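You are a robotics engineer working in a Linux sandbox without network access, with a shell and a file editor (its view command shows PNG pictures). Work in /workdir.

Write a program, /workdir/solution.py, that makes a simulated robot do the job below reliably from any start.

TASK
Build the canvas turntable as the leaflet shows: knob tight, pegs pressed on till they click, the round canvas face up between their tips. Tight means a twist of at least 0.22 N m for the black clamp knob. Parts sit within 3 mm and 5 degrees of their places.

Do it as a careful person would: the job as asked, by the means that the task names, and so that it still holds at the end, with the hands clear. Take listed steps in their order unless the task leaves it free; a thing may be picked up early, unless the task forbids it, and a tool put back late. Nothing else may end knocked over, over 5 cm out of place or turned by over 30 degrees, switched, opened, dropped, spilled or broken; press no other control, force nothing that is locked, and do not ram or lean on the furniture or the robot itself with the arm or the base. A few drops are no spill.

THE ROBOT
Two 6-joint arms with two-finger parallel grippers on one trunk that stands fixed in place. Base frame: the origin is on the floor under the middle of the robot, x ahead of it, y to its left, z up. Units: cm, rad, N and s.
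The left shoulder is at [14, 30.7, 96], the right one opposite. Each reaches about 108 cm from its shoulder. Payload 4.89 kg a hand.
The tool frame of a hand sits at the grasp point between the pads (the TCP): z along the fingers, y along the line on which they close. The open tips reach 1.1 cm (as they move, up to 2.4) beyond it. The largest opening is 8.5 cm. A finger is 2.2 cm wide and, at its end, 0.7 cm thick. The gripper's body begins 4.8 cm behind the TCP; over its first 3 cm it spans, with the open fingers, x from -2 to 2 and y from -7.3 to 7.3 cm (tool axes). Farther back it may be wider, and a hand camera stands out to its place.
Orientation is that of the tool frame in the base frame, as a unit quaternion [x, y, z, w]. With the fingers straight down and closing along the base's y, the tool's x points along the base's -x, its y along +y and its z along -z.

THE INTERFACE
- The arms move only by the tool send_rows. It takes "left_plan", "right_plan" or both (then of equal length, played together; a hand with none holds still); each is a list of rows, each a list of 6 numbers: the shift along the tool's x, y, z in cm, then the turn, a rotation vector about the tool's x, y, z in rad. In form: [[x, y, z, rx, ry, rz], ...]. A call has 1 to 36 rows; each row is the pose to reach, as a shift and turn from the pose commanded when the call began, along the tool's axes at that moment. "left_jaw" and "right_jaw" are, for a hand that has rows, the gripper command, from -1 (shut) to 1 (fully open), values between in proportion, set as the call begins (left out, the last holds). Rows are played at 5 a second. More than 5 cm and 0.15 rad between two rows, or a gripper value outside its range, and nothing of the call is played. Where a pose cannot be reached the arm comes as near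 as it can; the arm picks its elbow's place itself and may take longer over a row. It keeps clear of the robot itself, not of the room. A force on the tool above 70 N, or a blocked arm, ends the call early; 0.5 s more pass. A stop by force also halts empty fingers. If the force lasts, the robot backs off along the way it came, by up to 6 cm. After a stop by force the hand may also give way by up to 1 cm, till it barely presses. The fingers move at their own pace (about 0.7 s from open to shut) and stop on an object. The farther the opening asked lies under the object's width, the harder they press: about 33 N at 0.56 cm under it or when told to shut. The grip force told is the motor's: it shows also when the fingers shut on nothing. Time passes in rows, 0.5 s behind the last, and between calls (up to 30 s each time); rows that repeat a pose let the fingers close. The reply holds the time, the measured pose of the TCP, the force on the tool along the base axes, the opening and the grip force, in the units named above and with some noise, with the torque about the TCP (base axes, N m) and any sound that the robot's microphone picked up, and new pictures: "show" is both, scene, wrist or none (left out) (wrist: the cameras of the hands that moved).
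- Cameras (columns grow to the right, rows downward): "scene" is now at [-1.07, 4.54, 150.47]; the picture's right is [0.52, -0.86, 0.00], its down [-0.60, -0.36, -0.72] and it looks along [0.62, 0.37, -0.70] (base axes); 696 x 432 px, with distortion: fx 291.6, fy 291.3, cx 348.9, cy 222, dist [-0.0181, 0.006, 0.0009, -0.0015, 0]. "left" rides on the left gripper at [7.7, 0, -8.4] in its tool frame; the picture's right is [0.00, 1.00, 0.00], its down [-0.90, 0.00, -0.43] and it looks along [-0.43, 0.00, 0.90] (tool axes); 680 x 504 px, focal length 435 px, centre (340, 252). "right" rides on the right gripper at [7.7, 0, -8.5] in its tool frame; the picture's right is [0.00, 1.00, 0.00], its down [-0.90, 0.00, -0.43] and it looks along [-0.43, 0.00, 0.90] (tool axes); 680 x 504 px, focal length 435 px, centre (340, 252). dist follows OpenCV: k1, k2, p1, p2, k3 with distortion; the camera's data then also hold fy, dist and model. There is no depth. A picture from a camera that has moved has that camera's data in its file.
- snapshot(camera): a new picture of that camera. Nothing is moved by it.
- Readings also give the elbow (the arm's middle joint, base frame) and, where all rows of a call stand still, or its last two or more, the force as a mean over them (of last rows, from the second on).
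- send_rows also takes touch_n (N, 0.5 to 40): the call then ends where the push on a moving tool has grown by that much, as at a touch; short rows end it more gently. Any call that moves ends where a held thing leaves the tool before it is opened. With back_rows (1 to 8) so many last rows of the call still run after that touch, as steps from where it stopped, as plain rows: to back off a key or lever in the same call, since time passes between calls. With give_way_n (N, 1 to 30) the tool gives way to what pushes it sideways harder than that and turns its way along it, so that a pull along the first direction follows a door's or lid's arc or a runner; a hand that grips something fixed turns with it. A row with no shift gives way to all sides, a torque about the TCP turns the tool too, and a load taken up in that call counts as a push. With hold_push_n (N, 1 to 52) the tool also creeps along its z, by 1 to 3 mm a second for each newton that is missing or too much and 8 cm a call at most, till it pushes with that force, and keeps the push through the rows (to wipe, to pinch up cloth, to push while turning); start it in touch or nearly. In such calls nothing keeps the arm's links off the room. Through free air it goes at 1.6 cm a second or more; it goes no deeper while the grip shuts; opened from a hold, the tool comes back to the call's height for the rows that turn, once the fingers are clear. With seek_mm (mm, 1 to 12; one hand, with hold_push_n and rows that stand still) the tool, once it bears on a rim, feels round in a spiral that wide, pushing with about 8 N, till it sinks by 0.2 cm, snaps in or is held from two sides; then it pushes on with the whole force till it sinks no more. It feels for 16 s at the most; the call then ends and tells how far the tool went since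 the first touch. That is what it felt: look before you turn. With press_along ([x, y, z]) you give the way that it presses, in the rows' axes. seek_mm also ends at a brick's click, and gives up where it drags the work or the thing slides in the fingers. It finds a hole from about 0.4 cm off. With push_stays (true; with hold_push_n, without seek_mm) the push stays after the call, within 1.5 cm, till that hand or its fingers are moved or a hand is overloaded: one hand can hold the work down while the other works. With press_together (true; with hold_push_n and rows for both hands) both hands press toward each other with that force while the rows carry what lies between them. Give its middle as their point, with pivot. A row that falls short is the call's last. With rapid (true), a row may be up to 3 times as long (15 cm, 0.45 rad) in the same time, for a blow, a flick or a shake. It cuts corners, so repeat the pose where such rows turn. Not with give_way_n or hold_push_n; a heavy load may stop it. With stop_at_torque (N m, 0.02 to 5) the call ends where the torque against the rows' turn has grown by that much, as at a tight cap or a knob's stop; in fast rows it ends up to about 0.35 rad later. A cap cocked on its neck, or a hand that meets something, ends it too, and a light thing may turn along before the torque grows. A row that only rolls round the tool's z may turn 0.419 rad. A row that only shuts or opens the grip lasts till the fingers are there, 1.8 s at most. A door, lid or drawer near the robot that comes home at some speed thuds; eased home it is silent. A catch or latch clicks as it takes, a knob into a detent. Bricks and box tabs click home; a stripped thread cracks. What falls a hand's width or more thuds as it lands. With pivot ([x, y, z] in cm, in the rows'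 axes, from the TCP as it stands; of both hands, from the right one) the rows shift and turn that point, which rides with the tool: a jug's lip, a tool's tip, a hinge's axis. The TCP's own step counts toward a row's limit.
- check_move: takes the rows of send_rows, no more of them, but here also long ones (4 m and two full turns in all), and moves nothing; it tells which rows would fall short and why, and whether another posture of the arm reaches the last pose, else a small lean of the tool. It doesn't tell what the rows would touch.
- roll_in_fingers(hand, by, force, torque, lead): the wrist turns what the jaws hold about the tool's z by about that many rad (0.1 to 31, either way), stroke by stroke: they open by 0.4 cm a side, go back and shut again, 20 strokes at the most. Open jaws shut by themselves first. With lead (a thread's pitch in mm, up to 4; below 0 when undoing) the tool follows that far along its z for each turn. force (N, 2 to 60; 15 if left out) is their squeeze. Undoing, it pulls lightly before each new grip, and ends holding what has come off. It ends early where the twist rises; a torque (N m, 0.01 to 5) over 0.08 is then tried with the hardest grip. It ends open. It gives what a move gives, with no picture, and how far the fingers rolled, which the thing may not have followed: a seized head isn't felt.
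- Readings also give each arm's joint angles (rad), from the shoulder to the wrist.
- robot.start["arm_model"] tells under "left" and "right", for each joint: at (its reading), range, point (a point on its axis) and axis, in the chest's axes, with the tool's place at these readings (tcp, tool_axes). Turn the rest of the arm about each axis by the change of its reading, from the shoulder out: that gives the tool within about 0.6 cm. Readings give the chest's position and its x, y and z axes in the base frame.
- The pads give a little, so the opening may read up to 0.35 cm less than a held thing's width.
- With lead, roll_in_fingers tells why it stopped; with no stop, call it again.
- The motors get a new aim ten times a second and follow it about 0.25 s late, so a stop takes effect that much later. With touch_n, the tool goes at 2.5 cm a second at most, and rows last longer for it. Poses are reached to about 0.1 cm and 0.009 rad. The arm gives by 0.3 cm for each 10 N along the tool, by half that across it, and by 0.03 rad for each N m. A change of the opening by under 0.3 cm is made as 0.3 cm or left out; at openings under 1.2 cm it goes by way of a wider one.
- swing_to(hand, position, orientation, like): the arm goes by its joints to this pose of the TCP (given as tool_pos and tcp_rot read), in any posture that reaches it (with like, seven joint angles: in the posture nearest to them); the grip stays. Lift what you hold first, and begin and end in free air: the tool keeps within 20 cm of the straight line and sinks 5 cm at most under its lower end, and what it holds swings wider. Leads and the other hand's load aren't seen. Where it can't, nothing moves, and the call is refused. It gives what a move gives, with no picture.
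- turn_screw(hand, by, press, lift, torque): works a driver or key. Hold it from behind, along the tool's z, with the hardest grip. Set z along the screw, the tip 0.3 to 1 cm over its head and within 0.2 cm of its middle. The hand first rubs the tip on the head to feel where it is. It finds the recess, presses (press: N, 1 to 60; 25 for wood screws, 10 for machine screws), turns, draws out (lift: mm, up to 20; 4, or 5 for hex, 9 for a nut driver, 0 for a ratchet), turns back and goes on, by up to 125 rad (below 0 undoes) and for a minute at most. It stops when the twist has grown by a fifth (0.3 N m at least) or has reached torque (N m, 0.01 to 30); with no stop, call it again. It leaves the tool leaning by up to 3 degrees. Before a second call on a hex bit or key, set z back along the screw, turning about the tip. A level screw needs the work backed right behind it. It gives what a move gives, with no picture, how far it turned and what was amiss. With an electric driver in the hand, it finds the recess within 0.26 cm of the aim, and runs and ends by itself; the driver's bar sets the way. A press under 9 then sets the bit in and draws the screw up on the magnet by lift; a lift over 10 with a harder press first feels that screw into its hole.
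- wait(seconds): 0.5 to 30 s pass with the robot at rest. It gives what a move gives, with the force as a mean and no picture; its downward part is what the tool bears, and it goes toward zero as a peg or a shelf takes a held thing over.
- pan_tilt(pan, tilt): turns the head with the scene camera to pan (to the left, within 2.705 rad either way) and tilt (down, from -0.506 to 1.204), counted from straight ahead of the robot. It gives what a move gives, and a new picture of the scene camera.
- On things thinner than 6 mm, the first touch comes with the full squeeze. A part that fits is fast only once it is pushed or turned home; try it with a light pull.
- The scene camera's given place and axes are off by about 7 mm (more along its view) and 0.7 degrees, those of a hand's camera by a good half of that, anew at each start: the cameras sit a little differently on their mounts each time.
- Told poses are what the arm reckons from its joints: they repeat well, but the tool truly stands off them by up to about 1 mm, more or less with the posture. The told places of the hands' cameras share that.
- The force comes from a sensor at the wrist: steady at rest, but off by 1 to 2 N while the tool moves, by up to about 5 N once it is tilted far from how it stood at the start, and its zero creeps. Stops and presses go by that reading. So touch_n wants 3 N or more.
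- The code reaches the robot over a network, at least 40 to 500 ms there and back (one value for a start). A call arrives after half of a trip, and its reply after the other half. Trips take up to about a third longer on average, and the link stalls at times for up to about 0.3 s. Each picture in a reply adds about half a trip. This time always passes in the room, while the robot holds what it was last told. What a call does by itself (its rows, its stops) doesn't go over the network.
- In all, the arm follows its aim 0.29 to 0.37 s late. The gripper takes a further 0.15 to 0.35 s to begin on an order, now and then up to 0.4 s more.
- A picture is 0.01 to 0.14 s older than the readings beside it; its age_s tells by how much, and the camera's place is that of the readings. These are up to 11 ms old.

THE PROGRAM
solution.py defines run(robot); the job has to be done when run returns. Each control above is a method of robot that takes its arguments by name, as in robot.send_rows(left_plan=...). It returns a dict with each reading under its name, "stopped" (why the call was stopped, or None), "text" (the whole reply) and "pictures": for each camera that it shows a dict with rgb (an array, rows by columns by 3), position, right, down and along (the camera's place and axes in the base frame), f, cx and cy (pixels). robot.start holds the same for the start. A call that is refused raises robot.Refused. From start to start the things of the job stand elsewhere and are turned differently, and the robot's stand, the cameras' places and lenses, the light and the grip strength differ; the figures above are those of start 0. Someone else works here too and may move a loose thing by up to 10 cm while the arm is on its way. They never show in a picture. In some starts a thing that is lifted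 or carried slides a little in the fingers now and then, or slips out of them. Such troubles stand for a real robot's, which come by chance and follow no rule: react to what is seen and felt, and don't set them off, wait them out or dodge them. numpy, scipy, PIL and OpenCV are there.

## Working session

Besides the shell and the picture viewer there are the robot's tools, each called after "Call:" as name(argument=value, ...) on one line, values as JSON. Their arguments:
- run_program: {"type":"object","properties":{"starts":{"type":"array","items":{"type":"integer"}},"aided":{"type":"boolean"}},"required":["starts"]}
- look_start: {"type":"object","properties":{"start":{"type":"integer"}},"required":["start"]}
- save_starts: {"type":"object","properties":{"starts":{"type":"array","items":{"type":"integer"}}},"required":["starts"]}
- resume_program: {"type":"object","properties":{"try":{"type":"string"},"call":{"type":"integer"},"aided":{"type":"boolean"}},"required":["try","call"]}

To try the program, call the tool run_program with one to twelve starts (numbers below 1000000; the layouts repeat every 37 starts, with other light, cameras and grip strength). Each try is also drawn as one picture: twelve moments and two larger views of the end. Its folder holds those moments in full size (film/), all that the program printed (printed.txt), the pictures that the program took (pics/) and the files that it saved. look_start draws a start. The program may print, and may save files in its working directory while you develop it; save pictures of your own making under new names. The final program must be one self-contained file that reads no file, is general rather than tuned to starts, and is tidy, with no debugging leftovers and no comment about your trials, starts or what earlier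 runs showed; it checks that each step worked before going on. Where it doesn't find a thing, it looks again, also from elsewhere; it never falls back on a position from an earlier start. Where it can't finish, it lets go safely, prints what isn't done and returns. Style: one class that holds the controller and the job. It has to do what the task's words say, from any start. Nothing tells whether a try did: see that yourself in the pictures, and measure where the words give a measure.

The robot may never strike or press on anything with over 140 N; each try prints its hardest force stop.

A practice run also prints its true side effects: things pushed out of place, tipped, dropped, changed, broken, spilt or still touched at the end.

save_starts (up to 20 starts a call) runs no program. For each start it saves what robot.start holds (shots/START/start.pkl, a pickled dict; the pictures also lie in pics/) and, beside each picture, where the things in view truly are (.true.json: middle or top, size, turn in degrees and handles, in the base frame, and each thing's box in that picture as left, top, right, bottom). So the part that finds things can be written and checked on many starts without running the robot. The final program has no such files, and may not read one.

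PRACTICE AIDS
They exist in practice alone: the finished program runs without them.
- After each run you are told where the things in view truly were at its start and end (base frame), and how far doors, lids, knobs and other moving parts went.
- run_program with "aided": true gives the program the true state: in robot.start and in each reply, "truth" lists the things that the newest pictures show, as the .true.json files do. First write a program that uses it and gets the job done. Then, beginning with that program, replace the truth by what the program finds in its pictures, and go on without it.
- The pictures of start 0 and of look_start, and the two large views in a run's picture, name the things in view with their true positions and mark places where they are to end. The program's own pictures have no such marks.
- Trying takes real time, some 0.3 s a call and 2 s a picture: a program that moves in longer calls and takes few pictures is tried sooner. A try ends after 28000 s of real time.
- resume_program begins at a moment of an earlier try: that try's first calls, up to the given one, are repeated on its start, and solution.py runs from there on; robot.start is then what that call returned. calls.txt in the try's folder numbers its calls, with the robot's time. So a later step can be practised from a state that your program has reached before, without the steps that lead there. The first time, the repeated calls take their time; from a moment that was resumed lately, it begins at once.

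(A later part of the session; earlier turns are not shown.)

View /workdir/v.png

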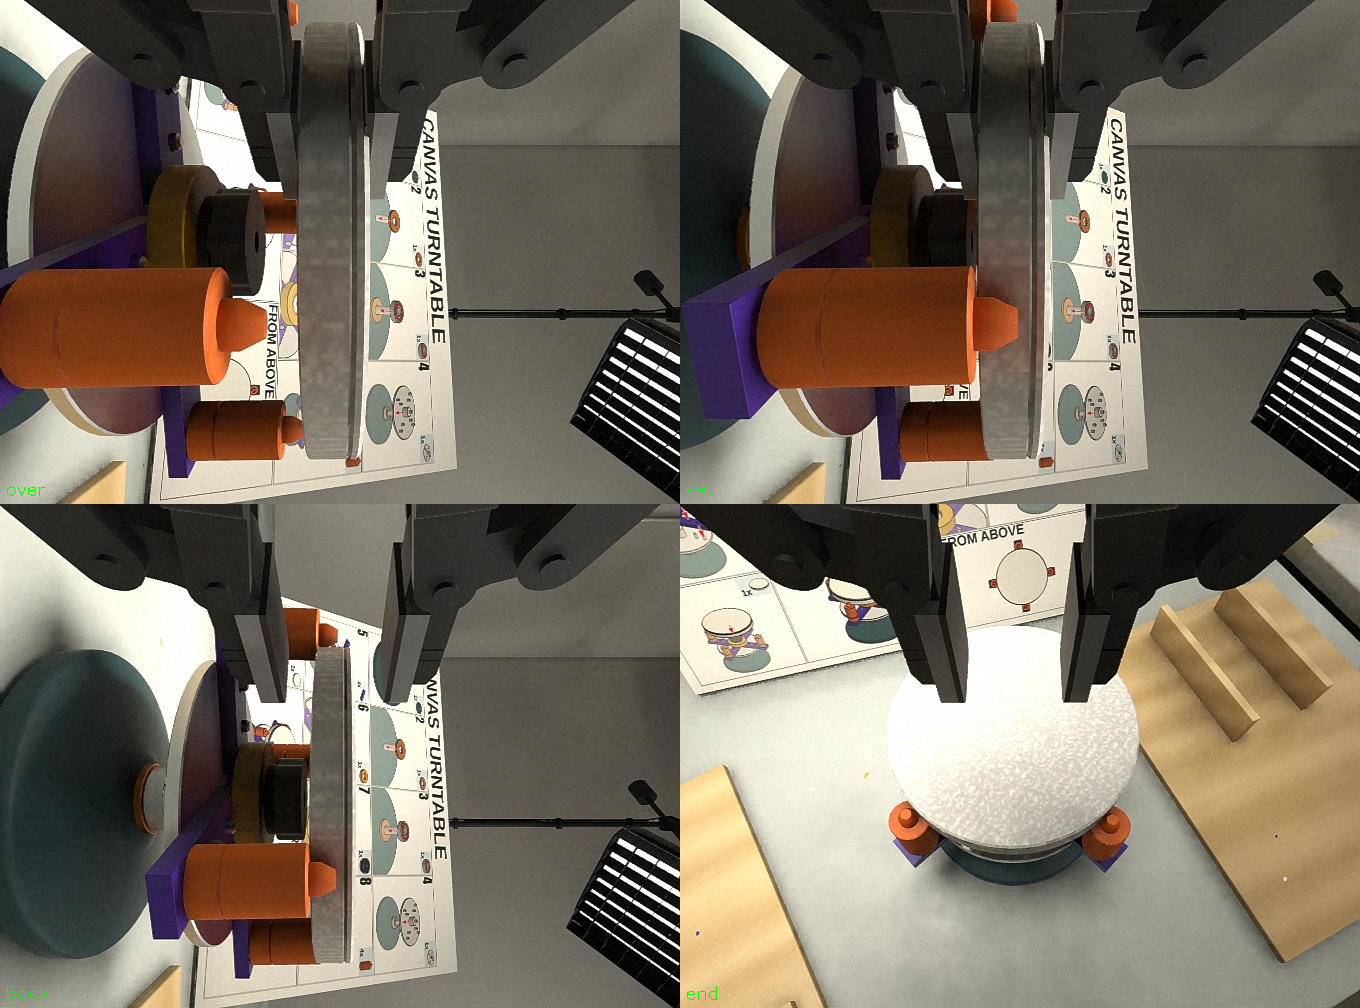

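```bash
cd /workdir; ls; ls dev runs; cat dev/base.py
```

```text
dev
pics
runs
shots
solution.py
start0
tab.py
v.png
v2.png
dev:
base.py
cal0.py
e1.py
e2.py
e3.py
e4.py
e5.py
e6.py
e7.py
fix0.npy
geo0.py
kin.py
mont.py
prof.py
top.py

runs:
002_start1
004_start0
005_start0
006_start0
007_start0
008_start0
009_start0
010_start0
011_start0
import numpy as np, cv2, pickle
from scipy.spatial.transform import Rotation as Rot

def down(yaw, tilt=0.0):
    """fingers down, camera looking along heading yaw; tilt lifts the fingers toward the heading"""
    R0 = np.diag([-1., 1., -1.])
    return Rot.from_euler('z', yaw).as_matrix() @ Rot.from_euler('y', -tilt).as_matrix() @ R0

class B:
    def __init__(s, robot):
        s.r = robot; s.last = robot.start
        s.P = {h: np.array(robot.start[h+'_tool_pos'], float) for h in ('left','right')}
        s.R = {h: Rot.from_quat(robot.start[h+'_tcp_rot']).as_matrix() for h in ('left','right')}
        s.log = []
    def pose(s, h='left'):
        return np.array(s.last[h+'_tool_pos'], float), Rot.from_quat(s.last[h+'_tcp_rot']).as_matrix()
    def go(s, p=None, R=None, h='left', step=4.0, rstep=0.12, jaw=None, hold=0, **kw):
        p0, R0 = s.P[h], s.R[h]
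        p = p0 if p is None else np.array(p, float); R = R0 if R is None else R
        d = R0.T @ (p - p0); w = Rot.from_matrix(R0.T @ R).as_rotvec()
        n = int(max(1, np.ceil(np.linalg.norm(d)/step), np.ceil(np.linalg.norm(w)/rstep)))
        if n + hold > 36:
            s.go((p0+p)/2, R0 @ Rot.from_rotvec(w/2).as_matrix(), h, step, rstep, jaw)
            return s.go(p, R, h, step, rstep, jaw, hold, **kw)
        rows = [list(map(float, np.r_[d, w]*min(i, n)/n)) for i in range(1, n+hold+1)]
        a = {h+'_plan': rows}
        if jaw is not None: a[h+'_jaw'] = jaw
        s.last = s.r.send_rows(**a, **kw)
        if s.last['stopped']:
            pass
            s.P[h], s.R[h] = s.pose(h)
        else:
            s.P[h], s.R[h] = p, R
        return s.last
    def snap(s, name, cam='left'):
        r = s.r.snapshot(camera=cam)
        pic = r['pictures'][cam]
        s.log.append(dict(name=name, pic=pic, truth=r.get('truth'), read={k:v for k,v in s.last.items() if k not in ('pictures','truth')}))
        pickle.dump(s.log, open('log.pkl','wb'))
        return pic
    def look(s, name, target, yaw, pitch, dist):
        """camera axis through target; pitch from vertical"""
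        R = down(yaw, pitch - np.arctan2(.4312, .9023))
        al = R @ np.array([-.4312, 0, .9023])
        p = np.array(target) - al*dist - R @ np.array([7.7, 0, -8.4])
        s.go(p, R, hold=1)
        print(name, np.round(p,1), s.last['left_tool_pos'], s.last['left_joint angles'])
        return s.snap(name)

def tip(w): return 2.4 - 5.7*(1-np.sqrt(1-((w/2-.55)/5.7)**2))
def jawof(w): return float(np.clip(w/8.5*2-1,-1,1))
def brief(r, tag=''):
    extra=[l for l in r['text'].split('\n') if not l.startswith(('left_','right_','chest','head','clock','left joints'))]
    print(tag, 't',r['clock'], r['left_tool_pos'], r['left_tcp_rot'], 'F',r['left_ft_force'],'M',r['left_moment'],'w',r['left_opening'],r['left_grasp_force'],[e[:300] for e in extra])
class A(B):
    def __init__(s, robot):
        super().__init__(robot); s.T={}
        s.note(robot.start.get('truth'))
    def note(s,t):
        if not t: return
        if isinstance(t,dict): t=t.get('things',t)
        by={}
        for x in t: by.setdefault(x['name'].split()[-1],[]).append(x)
        s.T.update(by)
    def snap(s,name,cam='left'):
        p=super().snap(name,cam); s.note(s.log[-1]['truth']); return p
    def sync(s): s.P['left'],s.R['left']=s.pose()
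    def fine(s,p,R,n=2):
        s.go(p,R,hold=1)
        for i in range(n):
            s.sync(); s.go(p,R,hold=1)
    def tell(s,*names):
        for n in names: print('   truth',n,[(x['centre'],x.get('yaw'),x.get('tilt')) for x in s.T[n]])
    def pick(s,name,get,tipz,yaw,w,extra=1.4,safe=94):
        R=down(yaw); z=tipz+tip(w)
        s.go([*s.P['left'][:2],max(safe,s.P['left'][2])]); s.sync(); xy=get(); s.go([*xy,safe],R,jaw=jawof(w+extra))
        s.snap(name+'_pre'); xy=get()
        s.fine([*xy,z+4],R,1)
        s.go([*xy,z],R,step=.6,hold=1,touch_n=8)
        brief(s.go(jaw=-1,hold=4),name+' shut')
        s.go([*xy,z+4],R,step=1,hold=2); s.snap(name+'_held')
        s.go([*xy,safe],R)
    def put(s,name,xy,R,z0,z1,w,push=12,rel=True,**kw):
        s.go([*xy,95],R); s.snap(name+'_over')
        s.fine([*xy,z0],R,1); brief(s.last,name+' at')
        brief(s.go([*xy,z1-.4],R,step=.3,touch_n=6),'insert')
        brief(s.go(hold=5,hold_push_n=push,**kw),f'push (seat {z1:.2f})'); s.sync(); s.snap(name+'_pushed')
        if rel:
            s.go(jaw=jawof(w+1.5),hold=4)
            s.go([*xy,95],R,hold=1); s.sync(); s.snap(name+'_done'); s.tell(name.rstrip('0123'),'platter','foot')
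def wrap(a): return (a+np.pi)%(2*np.pi)-np.pi
def unit(a): return np.array([np.cos(a),np.sin(a)])
```

```bash
cd /workdir; cat dev/e4.py; echo -------; cat dev/e5.py; echo -------; cat dev/e6.py; echo -------; cat dev/e7.py
```

```text
def run(robot):
    b = A(robot); r = np.radians
    F=np.array(b.T['foot'][0]['centre'][:2])
    arms=[dict(a) for a in b.T['arm']]
    for name,tipz,w,bot,seat,yaw in (('washer',75.65,3.6,75.7,77.0,54),('bearing',75.05,3.2,74.9,77.4,0),('platter',78.75,2.6,75.7,78.4,29)):
        b.pick(name,lambda:b.T[name][0]['centre'][:2],tipz,r(yaw),w)
        off=tipz+tip(w)-bot
        b.put(name,F,down(r(20)),80.9+off,seat+off,w)
    top=b.T['platter'][0]['foot_top_z'][1]-3.3; print('disc top',top)
    y0=r(b.T['platter'][0]['yaw'])
    for k,a in enumerate(arms):
        ya=r(a['yaw']); xy=np.array(a['centre'][:2])-.95*unit(ya)
        hd=ya if abs(wrap(ya-r(50)))<1.6 else ya+np.pi
        y1=r(b.T['platter'][0]['yaw']); y1=y0+k*np.pi/2+wrap((y1-y0)*4)/4
        h2=y1+hd-ya
        if abs(wrap(h2-r(20)))>2.8: hd+=np.pi; h2+=np.pi
        b.pick(f'arm{k}',lambda:xy,75.78,hd,2.2)
        b.go([*F,95],down(r(20)))
        off=.08+tip(2.2)
        b.put(f'arm{k}',F+4.8*unit(y1),down(h2),top+1.6+off,top+off,2.2)
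        b.go([*F,95],down(r(20)))
    b.pick('ring',lambda:b.T['ring'][0]['centre'][:2],75.1,r(45),5.8,1.2)
    off=.2+tip(5.8)
    b.put('ring',F,down(r(20)),top+3.8+off,top+.8+off,5.8)
    b.pick('knob',lambda:b.T['knob'][0]['centre'][:2],75.3,r(45),4.1,1.4)
    off=.4+tip(4.1)
    b.put('knob',F,down(r(20)),top+3.8+off,top+3.3+off,4.1,push=5,rel=False); b.tell('knob','platter')
    for i in range(3):
        b.last=robot.roll_in_fingers(hand='left',by=6.28,force=20,torque=.3,lead=1.25); brief(b.last,'roll'); b.snap(f'roll{i}'); b.tell('knob','platter','foot')
-------
def rb(x,tag=''): print(tag,'R:',x['right_tool_pos'],x['right_ft_force'],x['right_opening'],x['right_joint angles'],x['stopped'])
def run(robot):
    b = A(robot); r = np.radians
    b.snap('s0'); b.snap('sc','scene'); F=np.array(b.T['foot'][0]['centre'][:2]); top=81.2
    y0=r(b.T['platter'][0]['yaw']); want=np.arctan2(F[1]+42,F[0]-6)
    hd=want+wrap((y0-want)*4)/4; R=down(hd,r(52)); p=np.r_[F-8.4*unit(hd),81.4]-2.35*R[:,2]
    print('hd',np.degrees(hd),p)
    rb(b.go(p+np.r_[-6*unit(hd),12],R,h='right',jaw=jawof(4.6),hold=1),'pre')
    b.P['right'],b.R['right']=b.pose('right')
    rb(b.go(p+[0,0,3],R,h='right',hold=1),'over'); b.snap('fork_over','right')
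    rb(b.go(p,R,h='right',step=.6,hold=1,touch_n=5),'down')
    rb(b.go(h='right',jaw=jawof(2.6),hold=3),'fork'); b.snap('fork','right'); b.snap('forkL'); b.tell('platter','foot')
    b.pick('knob',lambda:b.T['knob'][0]['centre'][:2],75.3,r(45),4.1,1.4)
    off=.4+tip(4.1)
    b.go([*F,95],down(r(100)))
    b.put('knob',F,down(r(180)),top+3.8+off,top+2.9+off,4.1,push=5,rel=False); b.tell('knob','platter')
    print(b.last['text'])
    for i in range(9):
        n=14; slow=i>=5
        if not slow:
            rows=[[0,0,.125*.39*k/6.283,0,0,.39*k] for k in range(1,n+1)]
        else:
            rows=[[0,0,.125*.15*k/6.283,0,0,.15*k] for k in range(1,37)]
        b.last=robot.send_rows(left_plan=rows,stop_at_torque=.15); brief(b.last,f'turn{i}'); rb(b.last); b.snap(f'turn{i}','right'); b.tell('knob','platter','foot')
        if b.last['stopped']: break
        b.last=robot.send_rows(left_plan=[[0]*6]*2,left_jaw=jawof(5.4))
        b.last=robot.send_rows(left_plan=[[0,0,0,0,0,-rows[-1][5]*k/14] for k in range(1,15)])
        b.last=robot.send_rows(left_plan=[[0]*6]*2,left_jaw=-1); brief(b.last,'regrip')
    for i in range(8):
        b.last=robot.send_rows(left_plan=[[0,0,0,0,0,.015*k] for k in (1,2,3,3,3)]); brief(b.last,'creep'); rb(b.last)
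        if abs(b.last['left_moment'][2])>.4: break
    b.snap('tight','right'); b.tell('knob','platter','foot')
    b.last=robot.send_rows(left_plan=[[0]*6]*3,left_jaw=jawof(5.6)); b.sync()
    b.go([*F,95],hold=1); b.sync()
    j=b.last['left_joint angles'][6]
    b.last=robot.send_rows(left_plan=[[0,0,0,0,0,j*k/10] for k in range(1,11)]); b.sync(); print(b.last['left_joint angles'])
    b.snap('knob_done')
    y0=r(b.T['platter'][0]['yaw'])
    rb(b.go(h='right',jaw=jawof(4.6),hold=2)); rb(b.go(p+[0,0,5],R,h='right')); rb(b.go([45,0,105],down(0),h='right'))
    b.snap('free'); b.tell('platter')
-------
def run(robot):
    b = A(robot); r = np.radians
    b.snap('s0'); b.snap('sc','scene'); F=np.array(b.T['foot'][0]['centre'][:2]); top=81.2
    pegs=[(68.2,26.6),(72.0,22.8),(75.8,18.9),(79.6,15.1)]
    arms=[np.array(a['centre'][:2]) for a in b.T['arm']]
    for k,xy in enumerate(pegs):
        b.pick(f'peg{k}',lambda:xy,75.9,r(45),2.4)
        off=1.0+tip(2.4)
        b.go([*F,96],down(r(20))); b.snap('look'); b.tell('arm')
        a=min(b.T['arm'],key=lambda a:np.linalg.norm(a['centre'][:2]-arms[k])); S=np.array(a['centre'][:2])+2.62*unit(r(a['yaw']))
        R=down(r(20))
        b.go([*S,92],R)
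        b.fine([*S,top+2.3+off],R,1); brief(b.last,'at')
        brief(b.go([*S,top+.4+off],R,step=.3,touch_n=5),f'insert (seat {top+.8+off:.2f})'); b.snap(f'peg{k}_in'); b.tell('peg')
        for f in ((10,15,20,25,30,35) if k==0 else (35,)):
            brief(b.go(hold=6,hold_push_n=f),f'push {f}'); b.sync()
            if 'click' in b.last['text']: break
        b.snap(f'peg{k}_pushed'); b.tell('peg','platter','foot')
        b.go(jaw=jawof(4),hold=3); b.go([*S,95],R,hold=1); b.sync()
    b.go([*F,96],down(r(20))); b.snap('pegs_done'); b.tell('peg','platter','foot')
    b.go([62,35,102],down(r(20)),hold=1)
-------
def side(hd,dip): return down(hd,np.pi/2-dip)@Rot.from_euler('z',-np.pi/2).as_matrix()
def run(robot):
    b = A(robot); r = np.radians
    b.snap('s0'); b.snap('sc','scene'); F=np.array(b.T['foot'][0]['centre'][:2]); top=81.2
    b.go([42,-20,108],down(0),h='right')
    b.go([80,35,100],down(r(0)),hold=1); b.snap('canv'); C=np.array(b.T['canvas'][0]['centre'][:2])
    b.go([62,35,104],down(r(20)),hold=1,jaw=jawof(3.6)); print(b.last['left_joint angles'])
    hd=r(40); dip=r(18); u=np.r_[unit(hd),0]; R=side(hd,dip)
    G=np.r_[C,79.7]-6.1*u
    p=G-.75*R[:,2]
    hi=p-8*u+[0,0,18]
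    try:
        b.last=robot.swing_to(hand='left',position=list(map(float,hi)),orientation=list(map(float,Rot.from_matrix(R).as_quat())),like=[.15,.7,0,1.6,.5,-2.3,-1.35])
    except robot.Refused as e:
        print('refused',e); return
    brief(b.last,'swing'); print(b.last['left_joint angles']); b.sync(); b.snap('swung','scene')
    b.fine(p-5*u+[0,0,3],R,1); b.go(p-5*u,R,step=.6,hold=1,touch_n=6); brief(b.last,'pre'); b.snap('pre')
    brief(b.go(p,R,step=.5,hold=1,touch_n=6),'in'); b.snap('in'); b.tell('canvas')
    brief(b.go(jaw=-1,hold=3),'shut'); b.snap('shut'); b.tell('canvas')
    R2=side(hd,0); p2=G+[0,0,3.5]-.75*R2[:,2]
    brief(b.go(p2,R2,step=.4,hold=2),'lift'); b.snap('lift'); b.tell('canvas')
    b.go(p2+[0,0,13],R2,step=1.5,hold=1); b.snap('up'); b.tell('canvas'); brief(b.last,'up')
    pp,RR=b.pose(); off=RR.T@(np.array(b.T['canvas'][0]['centre'])-pp); print('off',off)
    R3=side(r(25),0); p3=np.r_[F,86.5]-R3@off
    brief(b.go(p3+[0,0,9.5],R3,step=3,rstep=.08,hold=1),'over'); print(b.last['left_joint angles']); b.sync()
    b.fine(p3+[0,0,1.6],R3,1); b.snap('over'); b.snap('overs','scene'); b.tell('canvas')
    brief(b.go(p3-[0,0,.5],R3,step=.2,touch_n=3),'set'); b.snap('set'); b.tell('canvas','platter')
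    brief(b.go(jaw=jawof(2.8),hold=3),'open'); b.snap('open'); b.tell('canvas','platter')
    brief(b.go(b.P['left']-6*R3[:,2],step=1,hold=1),'back'); b.snap('back'); b.tell('canvas','platter','peg')
    b.go(b.P['left']+[0,0,14])
    try:
        b.last=robot.swing_to(hand='left',position=[*map(float,F-[5,2]),102.],orientation=list(map(float,Rot.from_matrix(down(r(20))).as_quat())),like=[-.35,.1,0,1.8,1.9,1.57,0])
    except robot.Refused as e:
        print('refused',e); return
    brief(b.last,'swing'); b.snap('end'); b.tell('canvas','platter','peg')
```

View /workdir/start0/pics/000_scene.png

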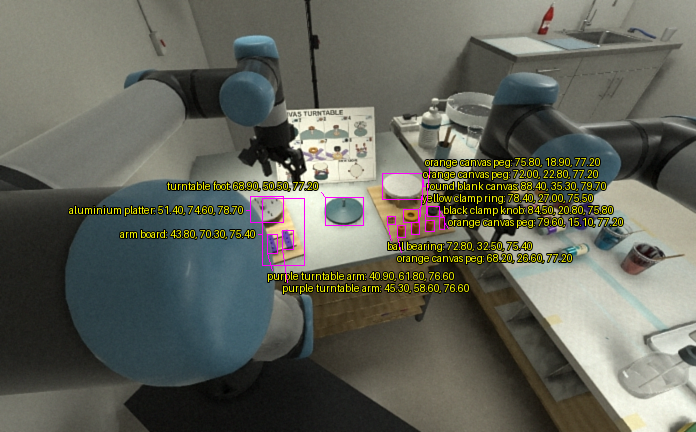

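```bash
cd /workdir; cat dev/mont.py dev/cal0.py dev/top.py dev/geo0.py dev/kin.py; python3 - <<'E'
import pickle,glob
for f in sorted(glob.glob('runs/*/log.pkl')):
    L=pickle.load(open(f,'rb')); print(f,[x['name'] for x in L])
E
cat dev/e2.py dev/e3.py
```

```text
import sys,pickle,cv2,numpy as np
def mont(ims,cols=2):
    h=max(i.shape[0] for i in ims); w=max(i.shape[1] for i in ims)
    ims=[cv2.copyMakeBorder(i,0,h-i.shape[0],0,w-i.shape[1],cv2.BORDER_CONSTANT) for i in ims]
    while len(ims)%cols: ims.append(np.zeros_like(ims[0]))
    return np.vstack([np.hstack(ims[i:i+cols]) for i in range(0,len(ims),cols)])
if __name__=='__main__':
    L=pickle.load(open(sys.argv[1]+'/log.pkl','rb'))
    ims=[]
    for n in sys.argv[3:]:
        for e in L:
            if e['name']==n:
                im=np.ascontiguousarray(e['pic']['rgb'][::-1,::-1,::-1])
                cv2.putText(im,n,(5,495),0,0.6,(0,255,0),1); ims.append(im)
    cv2.imwrite(sys.argv[2],mont(ims))
import sys; sys.path.insert(0,'dev')
from geo0 import *
from scipy.ndimage import map_coordinates as mc
arms=[(32.2,68.3,54),(36.6,65,-126),(40.9,61.8,-126),(45.3,58.6,54)]
H=np.array([[x+d*np.cos(np.radians(a)),y+d*np.sin(np.radians(a)),76.6] for x,y,a in arms for d in (0,-2)])
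names=['cal50','cal140','cal-40','cal-120','armtop','armside']
obs=[]; ims=[]
for n in names:
    p=L[n]['pic']; b=p['rgb'][...,2].astype(np.float32)
    im=p['rgb'][...,::-1].copy()
    for i,h in enumerate(H):
        uv=proj(p,h,np.zeros(6)); c=proj(p,circ(h,.35),np.zeros(6))-uv
        best=None
        g=np.mgrid[-12:13,-12:13].reshape(2,-1).T
        def sc(q,k): 
            P=q[:,None]+c*k; return mc(b,[P[...,1],P[...,0]],order=1,mode='nearest')
        s=np.minimum(sc(uv+g,1.35)-sc(uv+g,.6),40).mean(1); q=uv+g[s.argmax()]
        for it in range(3):
            ks=np.linspace(.5,1.5,41); P=q+c[:,None]*ks[:,None]
            v=mc(cv2.GaussianBlur(b,(0,0),.7),[P[...,1],P[...,0]],order=3,mode='nearest'); d=np.gradient(v,axis=1)
            k=ks[d.argmax(1)]; t=np.linspace(0,2*np.pi,48,endpoint=False)
            r=least_squares(lambda x:x[0]+x[1]*np.cos(t)+x[2]*np.sin(t)-k,[1,0,0],loss='soft_l1',f_scale=.03).x
            q=q+(c[0]-c[24])/2*r[1]+(c[12]-c[36])/2*r[2]
        if s.max()>15: obs.append((n,i,q)); cv2.circle(im,tuple(np.round(q).astype(int)),1,(0,255,0))
        print(n,i,q-uv,r[0]*.35,s.max().round())
def res(x):
    X=x[6:].reshape(-1,3)
    return np.r_[np.concatenate([proj(L[n]['pic'],X[i],x[:6])-q for n,i,q in obs]),x[:3]/.4*.3,x[3:6]/.007*.3]
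o=least_squares(res,np.r_[np.zeros(6),H.ravel()],loss='soft_l1',f_scale=.4)
print(o.x[:3],np.degrees(o.x[3:6])); X=o.x[6:].reshape(-1,3); print(X, X-H, np.linalg.norm(X[::2]-X[1::2],axis=1))
r=o.fun[:-6].reshape(-1,2)
for n in names: print(n,np.array([r[k] for k,ob in enumerate(obs) if ob[0]==n]).T)
np.save('dev/fix0.npy',o.x[:6])
import sys; sys.path.insert(0,'dev')
from geo0 import *
from mont import mont
fix=np.load('dev/fix0.npy')
def top(n,xy,z,w,yaw=0,px=440,dz=0.13,rings=(),L=L,fix=fix):
    p=L[n]['pic']; ppc=px/2/w
    a=(np.arange(px)-px/2)/ppc; c,s=np.cos(np.radians(yaw)),np.sin(np.radians(yaw))
    X=np.r_[xy,z-dz]+a[None,:,None]*np.array([c,s,0])-a[:,None,None]*np.array([-s,c,0])
    uv=proj(p,X,fix).astype(np.float32)
    im=cv2.remap(p['rgb'][...,::-1],uv[...,0],uv[...,1],cv2.INTER_CUBIC)
    ov=im.copy()
    for aa in np.arange(-np.floor(w),w,.5 if w<5 else 1):
        x=int(round(px/2+aa*ppc)); col=(0,255,0) if aa else (0,0,255)
        cv2.line(ov,(x,0),(x,px),col,1); cv2.line(ov,(0,x),(px,x),col,1)
    cv2.putText(im,f'{n} z={z}',(3,14),0,.5,(255,0,0))
    return cv2.addWeighted(im,.75,ov,.25,0)
if __name__=='__main__':
    ims=[top('plat',(51.35,74.55),78.5,7.5,-16),top('plat',(51.35,74.55),79.7,7.5,-16),top('armtop',(40.85,61.7),76.5,4.5,-126),
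      top('bear',(72.75,32.45),75.9,2),top('knob',(78.35,26.95),76.1,3.2),top('knob',(84.45,20.75),76.7,2.5),
      top('washer',(40.85,81.05),76.1,2),top('canv',(88.35,35.25),80.5,9,-45),top('canv',(88.35,35.25),74.9,14,-45)]
    cv2.imwrite('v.png',mont(ims,3))
import numpy as np, cv2, pickle
from scipy.spatial.transform import Rotation as Rot
from scipy.optimize import least_squares
np.set_printoptions(precision=3,suppress=True,linewidth=200)
L={e['name']:e for e in pickle.load(open('runs/005_start0/log.pkl','rb'))}
def pose(p,fix):
    A=np.c_[p['right'],p['down'],p['along']]
    return A@Rot.from_rotvec(fix[3:6]).as_matrix(), p['position']+A@fix[:3]
def proj(p,X,fix):
    R,o=pose(p,fix); c=(np.asarray(X)-o)@R
    return c[...,:2]/c[...,2:]*p['f']+[p['cx'],p['cy']]
def circ(c,r,n=48):
    t=np.linspace(0,2*np.pi,n,endpoint=False)
    return np.asarray(c)+r*np.c_[np.cos(t),np.sin(t),0*t]
import numpy as np, pickle
from scipy.spatial.transform import Rotation as Rot
from scipy.optimize import least_squares
np.set_printoptions(precision=2,suppress=True,linewidth=200)
st=pickle.load(open('/workdir/shots/0/start.pkl','rb'))
def fk(h,q):
    m=st['arm_model'][h]; R=np.eye(3); t=np.array([0,0,96.]); pts=[]
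    for a,p,q0,qi in zip(m['axis'],m['point'],m['at'],q):
        p=np.array(p); pts.append(R@p+t)
        if not any(a): continue
        Q=Rot.from_rotvec(np.array(a)*(qi-q0)).as_matrix()
        t=t+R@(p-Q@p); R=R@Q
    return R@np.array(m['tcp'])+t, R@np.array(m['tool_axes']).T, np.array(pts)
def ik(h,p,R,q0):
    rg=np.array(st['arm_model'][h]['range']); ix=[0,1,3,4,5,6]
    def full(x): q=np.zeros(7); q[ix]=x; return q
    def f(x):
        a,B,_=fk(h,full(x)); return np.r_[a-p,30*Rot.from_matrix(R.T@B).as_rotvec()]
    o=least_squares(f,np.clip(np.array(q0)[ix],rg[ix,0]+1e-3,rg[ix,1]-1e-3),bounds=(rg[ix,0],rg[ix,1]))
    return full(o.x),np.linalg.norm(o.fun)
def down(yaw, tilt=0.0, roll=0.):
    return Rot.from_euler('z', yaw).as_matrix() @ Rot.from_euler('y', -tilt).as_matrix() @ np.diag([-1., 1., -1.])@Rot.from_euler('z', roll).as_matrix()
if __name__=='__main__':
    r=np.radians
    for F in [(68.9,50.5),(68,53.7),(66,55.2),(70,56),(58.7,47.3),(57.6,51.3)]:
        for t in (45,52,60):
          for dh in (0,):
            hd=np.arctan2(F[1]+42,F[0]-6)+r(dh); R=down(hd,r(t))
            p=np.r_[np.array(F)-8.3*np.array([np.cos(hd),np.sin(hd)]),81.4]-2.35*R[:,2]
            q,e=ik('right',p,R,[.8,1,0,.6,2,1.57,0]); print(F,t,round(np.degrees(hd)),q,round(e,2),fk('right',q)[2][4])
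    for hd in (10,20,30,45):
      for roll in (90,-90):
        for t,c,z in ((75,(88.4,35.3),79.9),(90,(64,50),86.5),(90,(57.6,51.3),86.5)):
            R=down(r(hd),r(t),r(roll)); p=np.r_[np.array(c)-6.8*np.array([np.cos(r(hd)),np.sin(r(hd))]),z]
            q,e=ik('left',p,R,[0,0,0,2,.4,-1.57,-np.sign(roll)*1.57]); P=fk('left',q)[2]; print(hd,roll,t,c,q,round(e,2),P[4],P[5])
runs/004_start0/log.pkl ['leaf', 'leaf2', 'foot', 'armboard', 'platter', 'board2']
runs/005_start0/log.pkl ['cal50', 'cal140', 'cal-40', 'cal-120', 'armtop', 'armside', 'washer', 'washerside', 'plat', 'platside', 'footside', 'pegside', 'bear', 'knob', 'canvside', 'canv']
runs/006_start0/log.pkl ['washer_pre', 'washer_held', 'washer_over', 'washer_at', 'washer_in', 'washer_pushed', 'washer_done', 'bearing_pre', 'bearing_held', 'bearing_over', 'bearing_at', 'bearing_in', 'bearing_pushed', 'bearing_done', 'platter_pre', 'platter_held', 'platter_over', 'platter_at', 'platter_in', 'platter_pushed', 'platter_done', 'side']
runs/007_start0/log.pkl ['washer_pre', 'washer_held', 'washer_over', 'washer_pushed', 'washer_done', 'bearing_pre', 'bearing_held', 'bearing_over', 'bearing_pushed', 'bearing_done', 'platter_pre', 'platter_held', 'platter_over', 'platter_pushed', 'platter_done', 'arm0_pre', 'arm0_held', 'arm0_over', 'arm0_pushed', 'arm0_done', 'arm1_pre', 'arm1_held', 'arm1_over', 'arm1_pushed', 'arm1_done', 'arm2_pre', 'arm2_held', 'arm2_over', 'arm2_pushed', 'arm2_done', 'arm3_pre', 'arm3_held', 'arm3_over', 'arm3_pushed', 'arm3_done', 'ring_pre', 'ring_held', 'ring_over', 'ring_pushed', 'ring_done', 'knob_pre', 'knob_held', 'knob_over', 'knob_pushed', 'roll0', 'roll1', 'roll2']
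runs/008_start0/log.pkl ['s0', 'sc', 'fork_over', 'fork', 'forkL', 'knob_pre', 'knob_held', 'knob_over', 'knob_pushed', 'turn0', 'turn1', 'turn2', 'turn3', 'turn4', 'turn5', 'turn6', 'tight', 'knob_done', 'free']
runs/009_start0/log.pkl ['s0', 'sc', 'peg0_pre', 'peg0_held', 'look', 'peg0_in', 'peg0_pushed', 'peg1_pre', 'peg1_held', 'look', 'peg1_in', 'peg1_pushed', 'peg2_pre', 'peg2_held', 'look', 'peg2_in', 'peg2_pushed', 'peg3_pre', 'peg3_held', 'look', 'peg3_in', 'peg3_pushed', 'pegs_done']
runs/010_start0/log.pkl ['s0', 'sc', 'canv', 'swung', 'pre', 'in', 'shut', 'lift', 'up', 'over', 'overs', 'set', 'open', 'back', 'end']
runs/011_start0/log.pkl ['s0', 'sc', 'canv', 'swung', 'pre', 'in', 'shut', 'lift', 'up', 'over', 'overs', 'set', 'open', 'back', 'end']
def run(robot):
    b = B(robot); r = np.radians
    b.go([45,55,108], down(r(30)))
    for yw in (50, 140, -40, -120):
        b.look(f'cal{yw}', [38,64,76], r(yw), r(25.5), 26)
    b.go([45,55,100], down(r(30)))
    b.look('armtop', [40.9,61.8,76.6], r(54), r(5), 16)
    b.look('armside', [45.3,58.6,76.6], r(144), r(55), 17)
    b.go([45,62,100], down(r(60)))
    b.look('washer', [40.9,81.1,76], r(80), r(25), 17)
    b.look('washerside', [40.9,81.1,76], r(80), r(60), 18)
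    b.go([42,70,100], down(r(60)))
    b.look('plat', [51.4,74.6,79], r(54), r(25), 20)
    b.go([50,60,100], down(r(100)))
    b.look('platside', [51.4,74.6,79], r(100), r(72), 21)
    b.go([55,50,100], down(r(0)))
    b.look('footside', [68.9,50.5,77.5], r(0), r(72), 21)
    b.go([60,40,100], down(r(-30)))
    b.look('pegside', [68.2,26.6,77], r(-20), r(70), 18)
    b.go([65,35,100], down(r(-30)))
    b.look('bear', [72.8,32.5,75.5], r(-30), r(20), 16)
    b.go([72,30,95], down(r(-30)))
    b.look('knob', [82,23,76], r(-30), r(25), 19)
    b.go([72,40,100], down(r(-30)))
    b.look('canvside', [88.4,35.3,79], r(-35), r(75), 24)
    b.go([72,40,100], down(r(-30)))
    b.look('canv', [88.4,35.3,79], r(-10), r(35), 27)
def run(robot):
    b = A(robot); r = np.radians
    print(type(robot.start['truth']), [k for k in robot.start])
    R=down(r(30)); p=np.array([55,55,95.])
    brief(b.go(p,R,hold=1))
    for i in range(3): b.sync(); brief(b.go(p,R,hold=1),'corr')
    for i in range(3): brief(b.go(hold=1),'still')
    for d in (.03,.03,.03,-.03,-.03,-.03): brief(b.go(b.P['left']+[d,0,0],hold=1),f'{d}')
    print(robot.snapshot(camera='left').keys())
    F=b.T['foot'][0]['centre'][:2]
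    for name,tipz,w,bot,seat,yaw in (('washer',75.65,3.6,75.7,77.0,54),('bearing',75.05,3.2,74.9,77.4,0),('platter',78.75,2.6,75.7,77.4,29)):
        b.pick(name,b.T[name][0]['centre'][:2],tipz,r(yaw),w)
        off=tipz+tip(w)-bot; R=down(r(20))
        b.go([*F,95],R); b.snap(name+'_over')
        b.fine([*F,80.9+off],R); b.snap(name+'_at'); brief(b.last,'at'); b.tell(name,'foot')
        brief(b.go([*F,seat+off-.4],R,step=.3,touch_n=6),'insert'); b.snap(name+'_in'); b.tell(name,'foot')
        brief(b.go(hold=5,hold_push_n=15),'push'); b.sync(); b.snap(name+'_pushed'); b.tell(name,'foot')
        brief(b.go(jaw=jawof(w+1.5),hold=4),'open')
        b.go([*F,95],R); b.snap(name+'_done'); b.tell(name,'foot')
    b.look('side',[*F,79],r(0),r(72),21)
    b.go([*F,97],R)
```

```bash
cd /workdir; python3 dev/mont.py runs/004_start0 v.png foot armboard platter board2; python3 dev/mont.py runs/007_start0 v2.png washer_pre washer_held washer_over washer_done bearing_pre bearing_held
```

```text
(no output)
```

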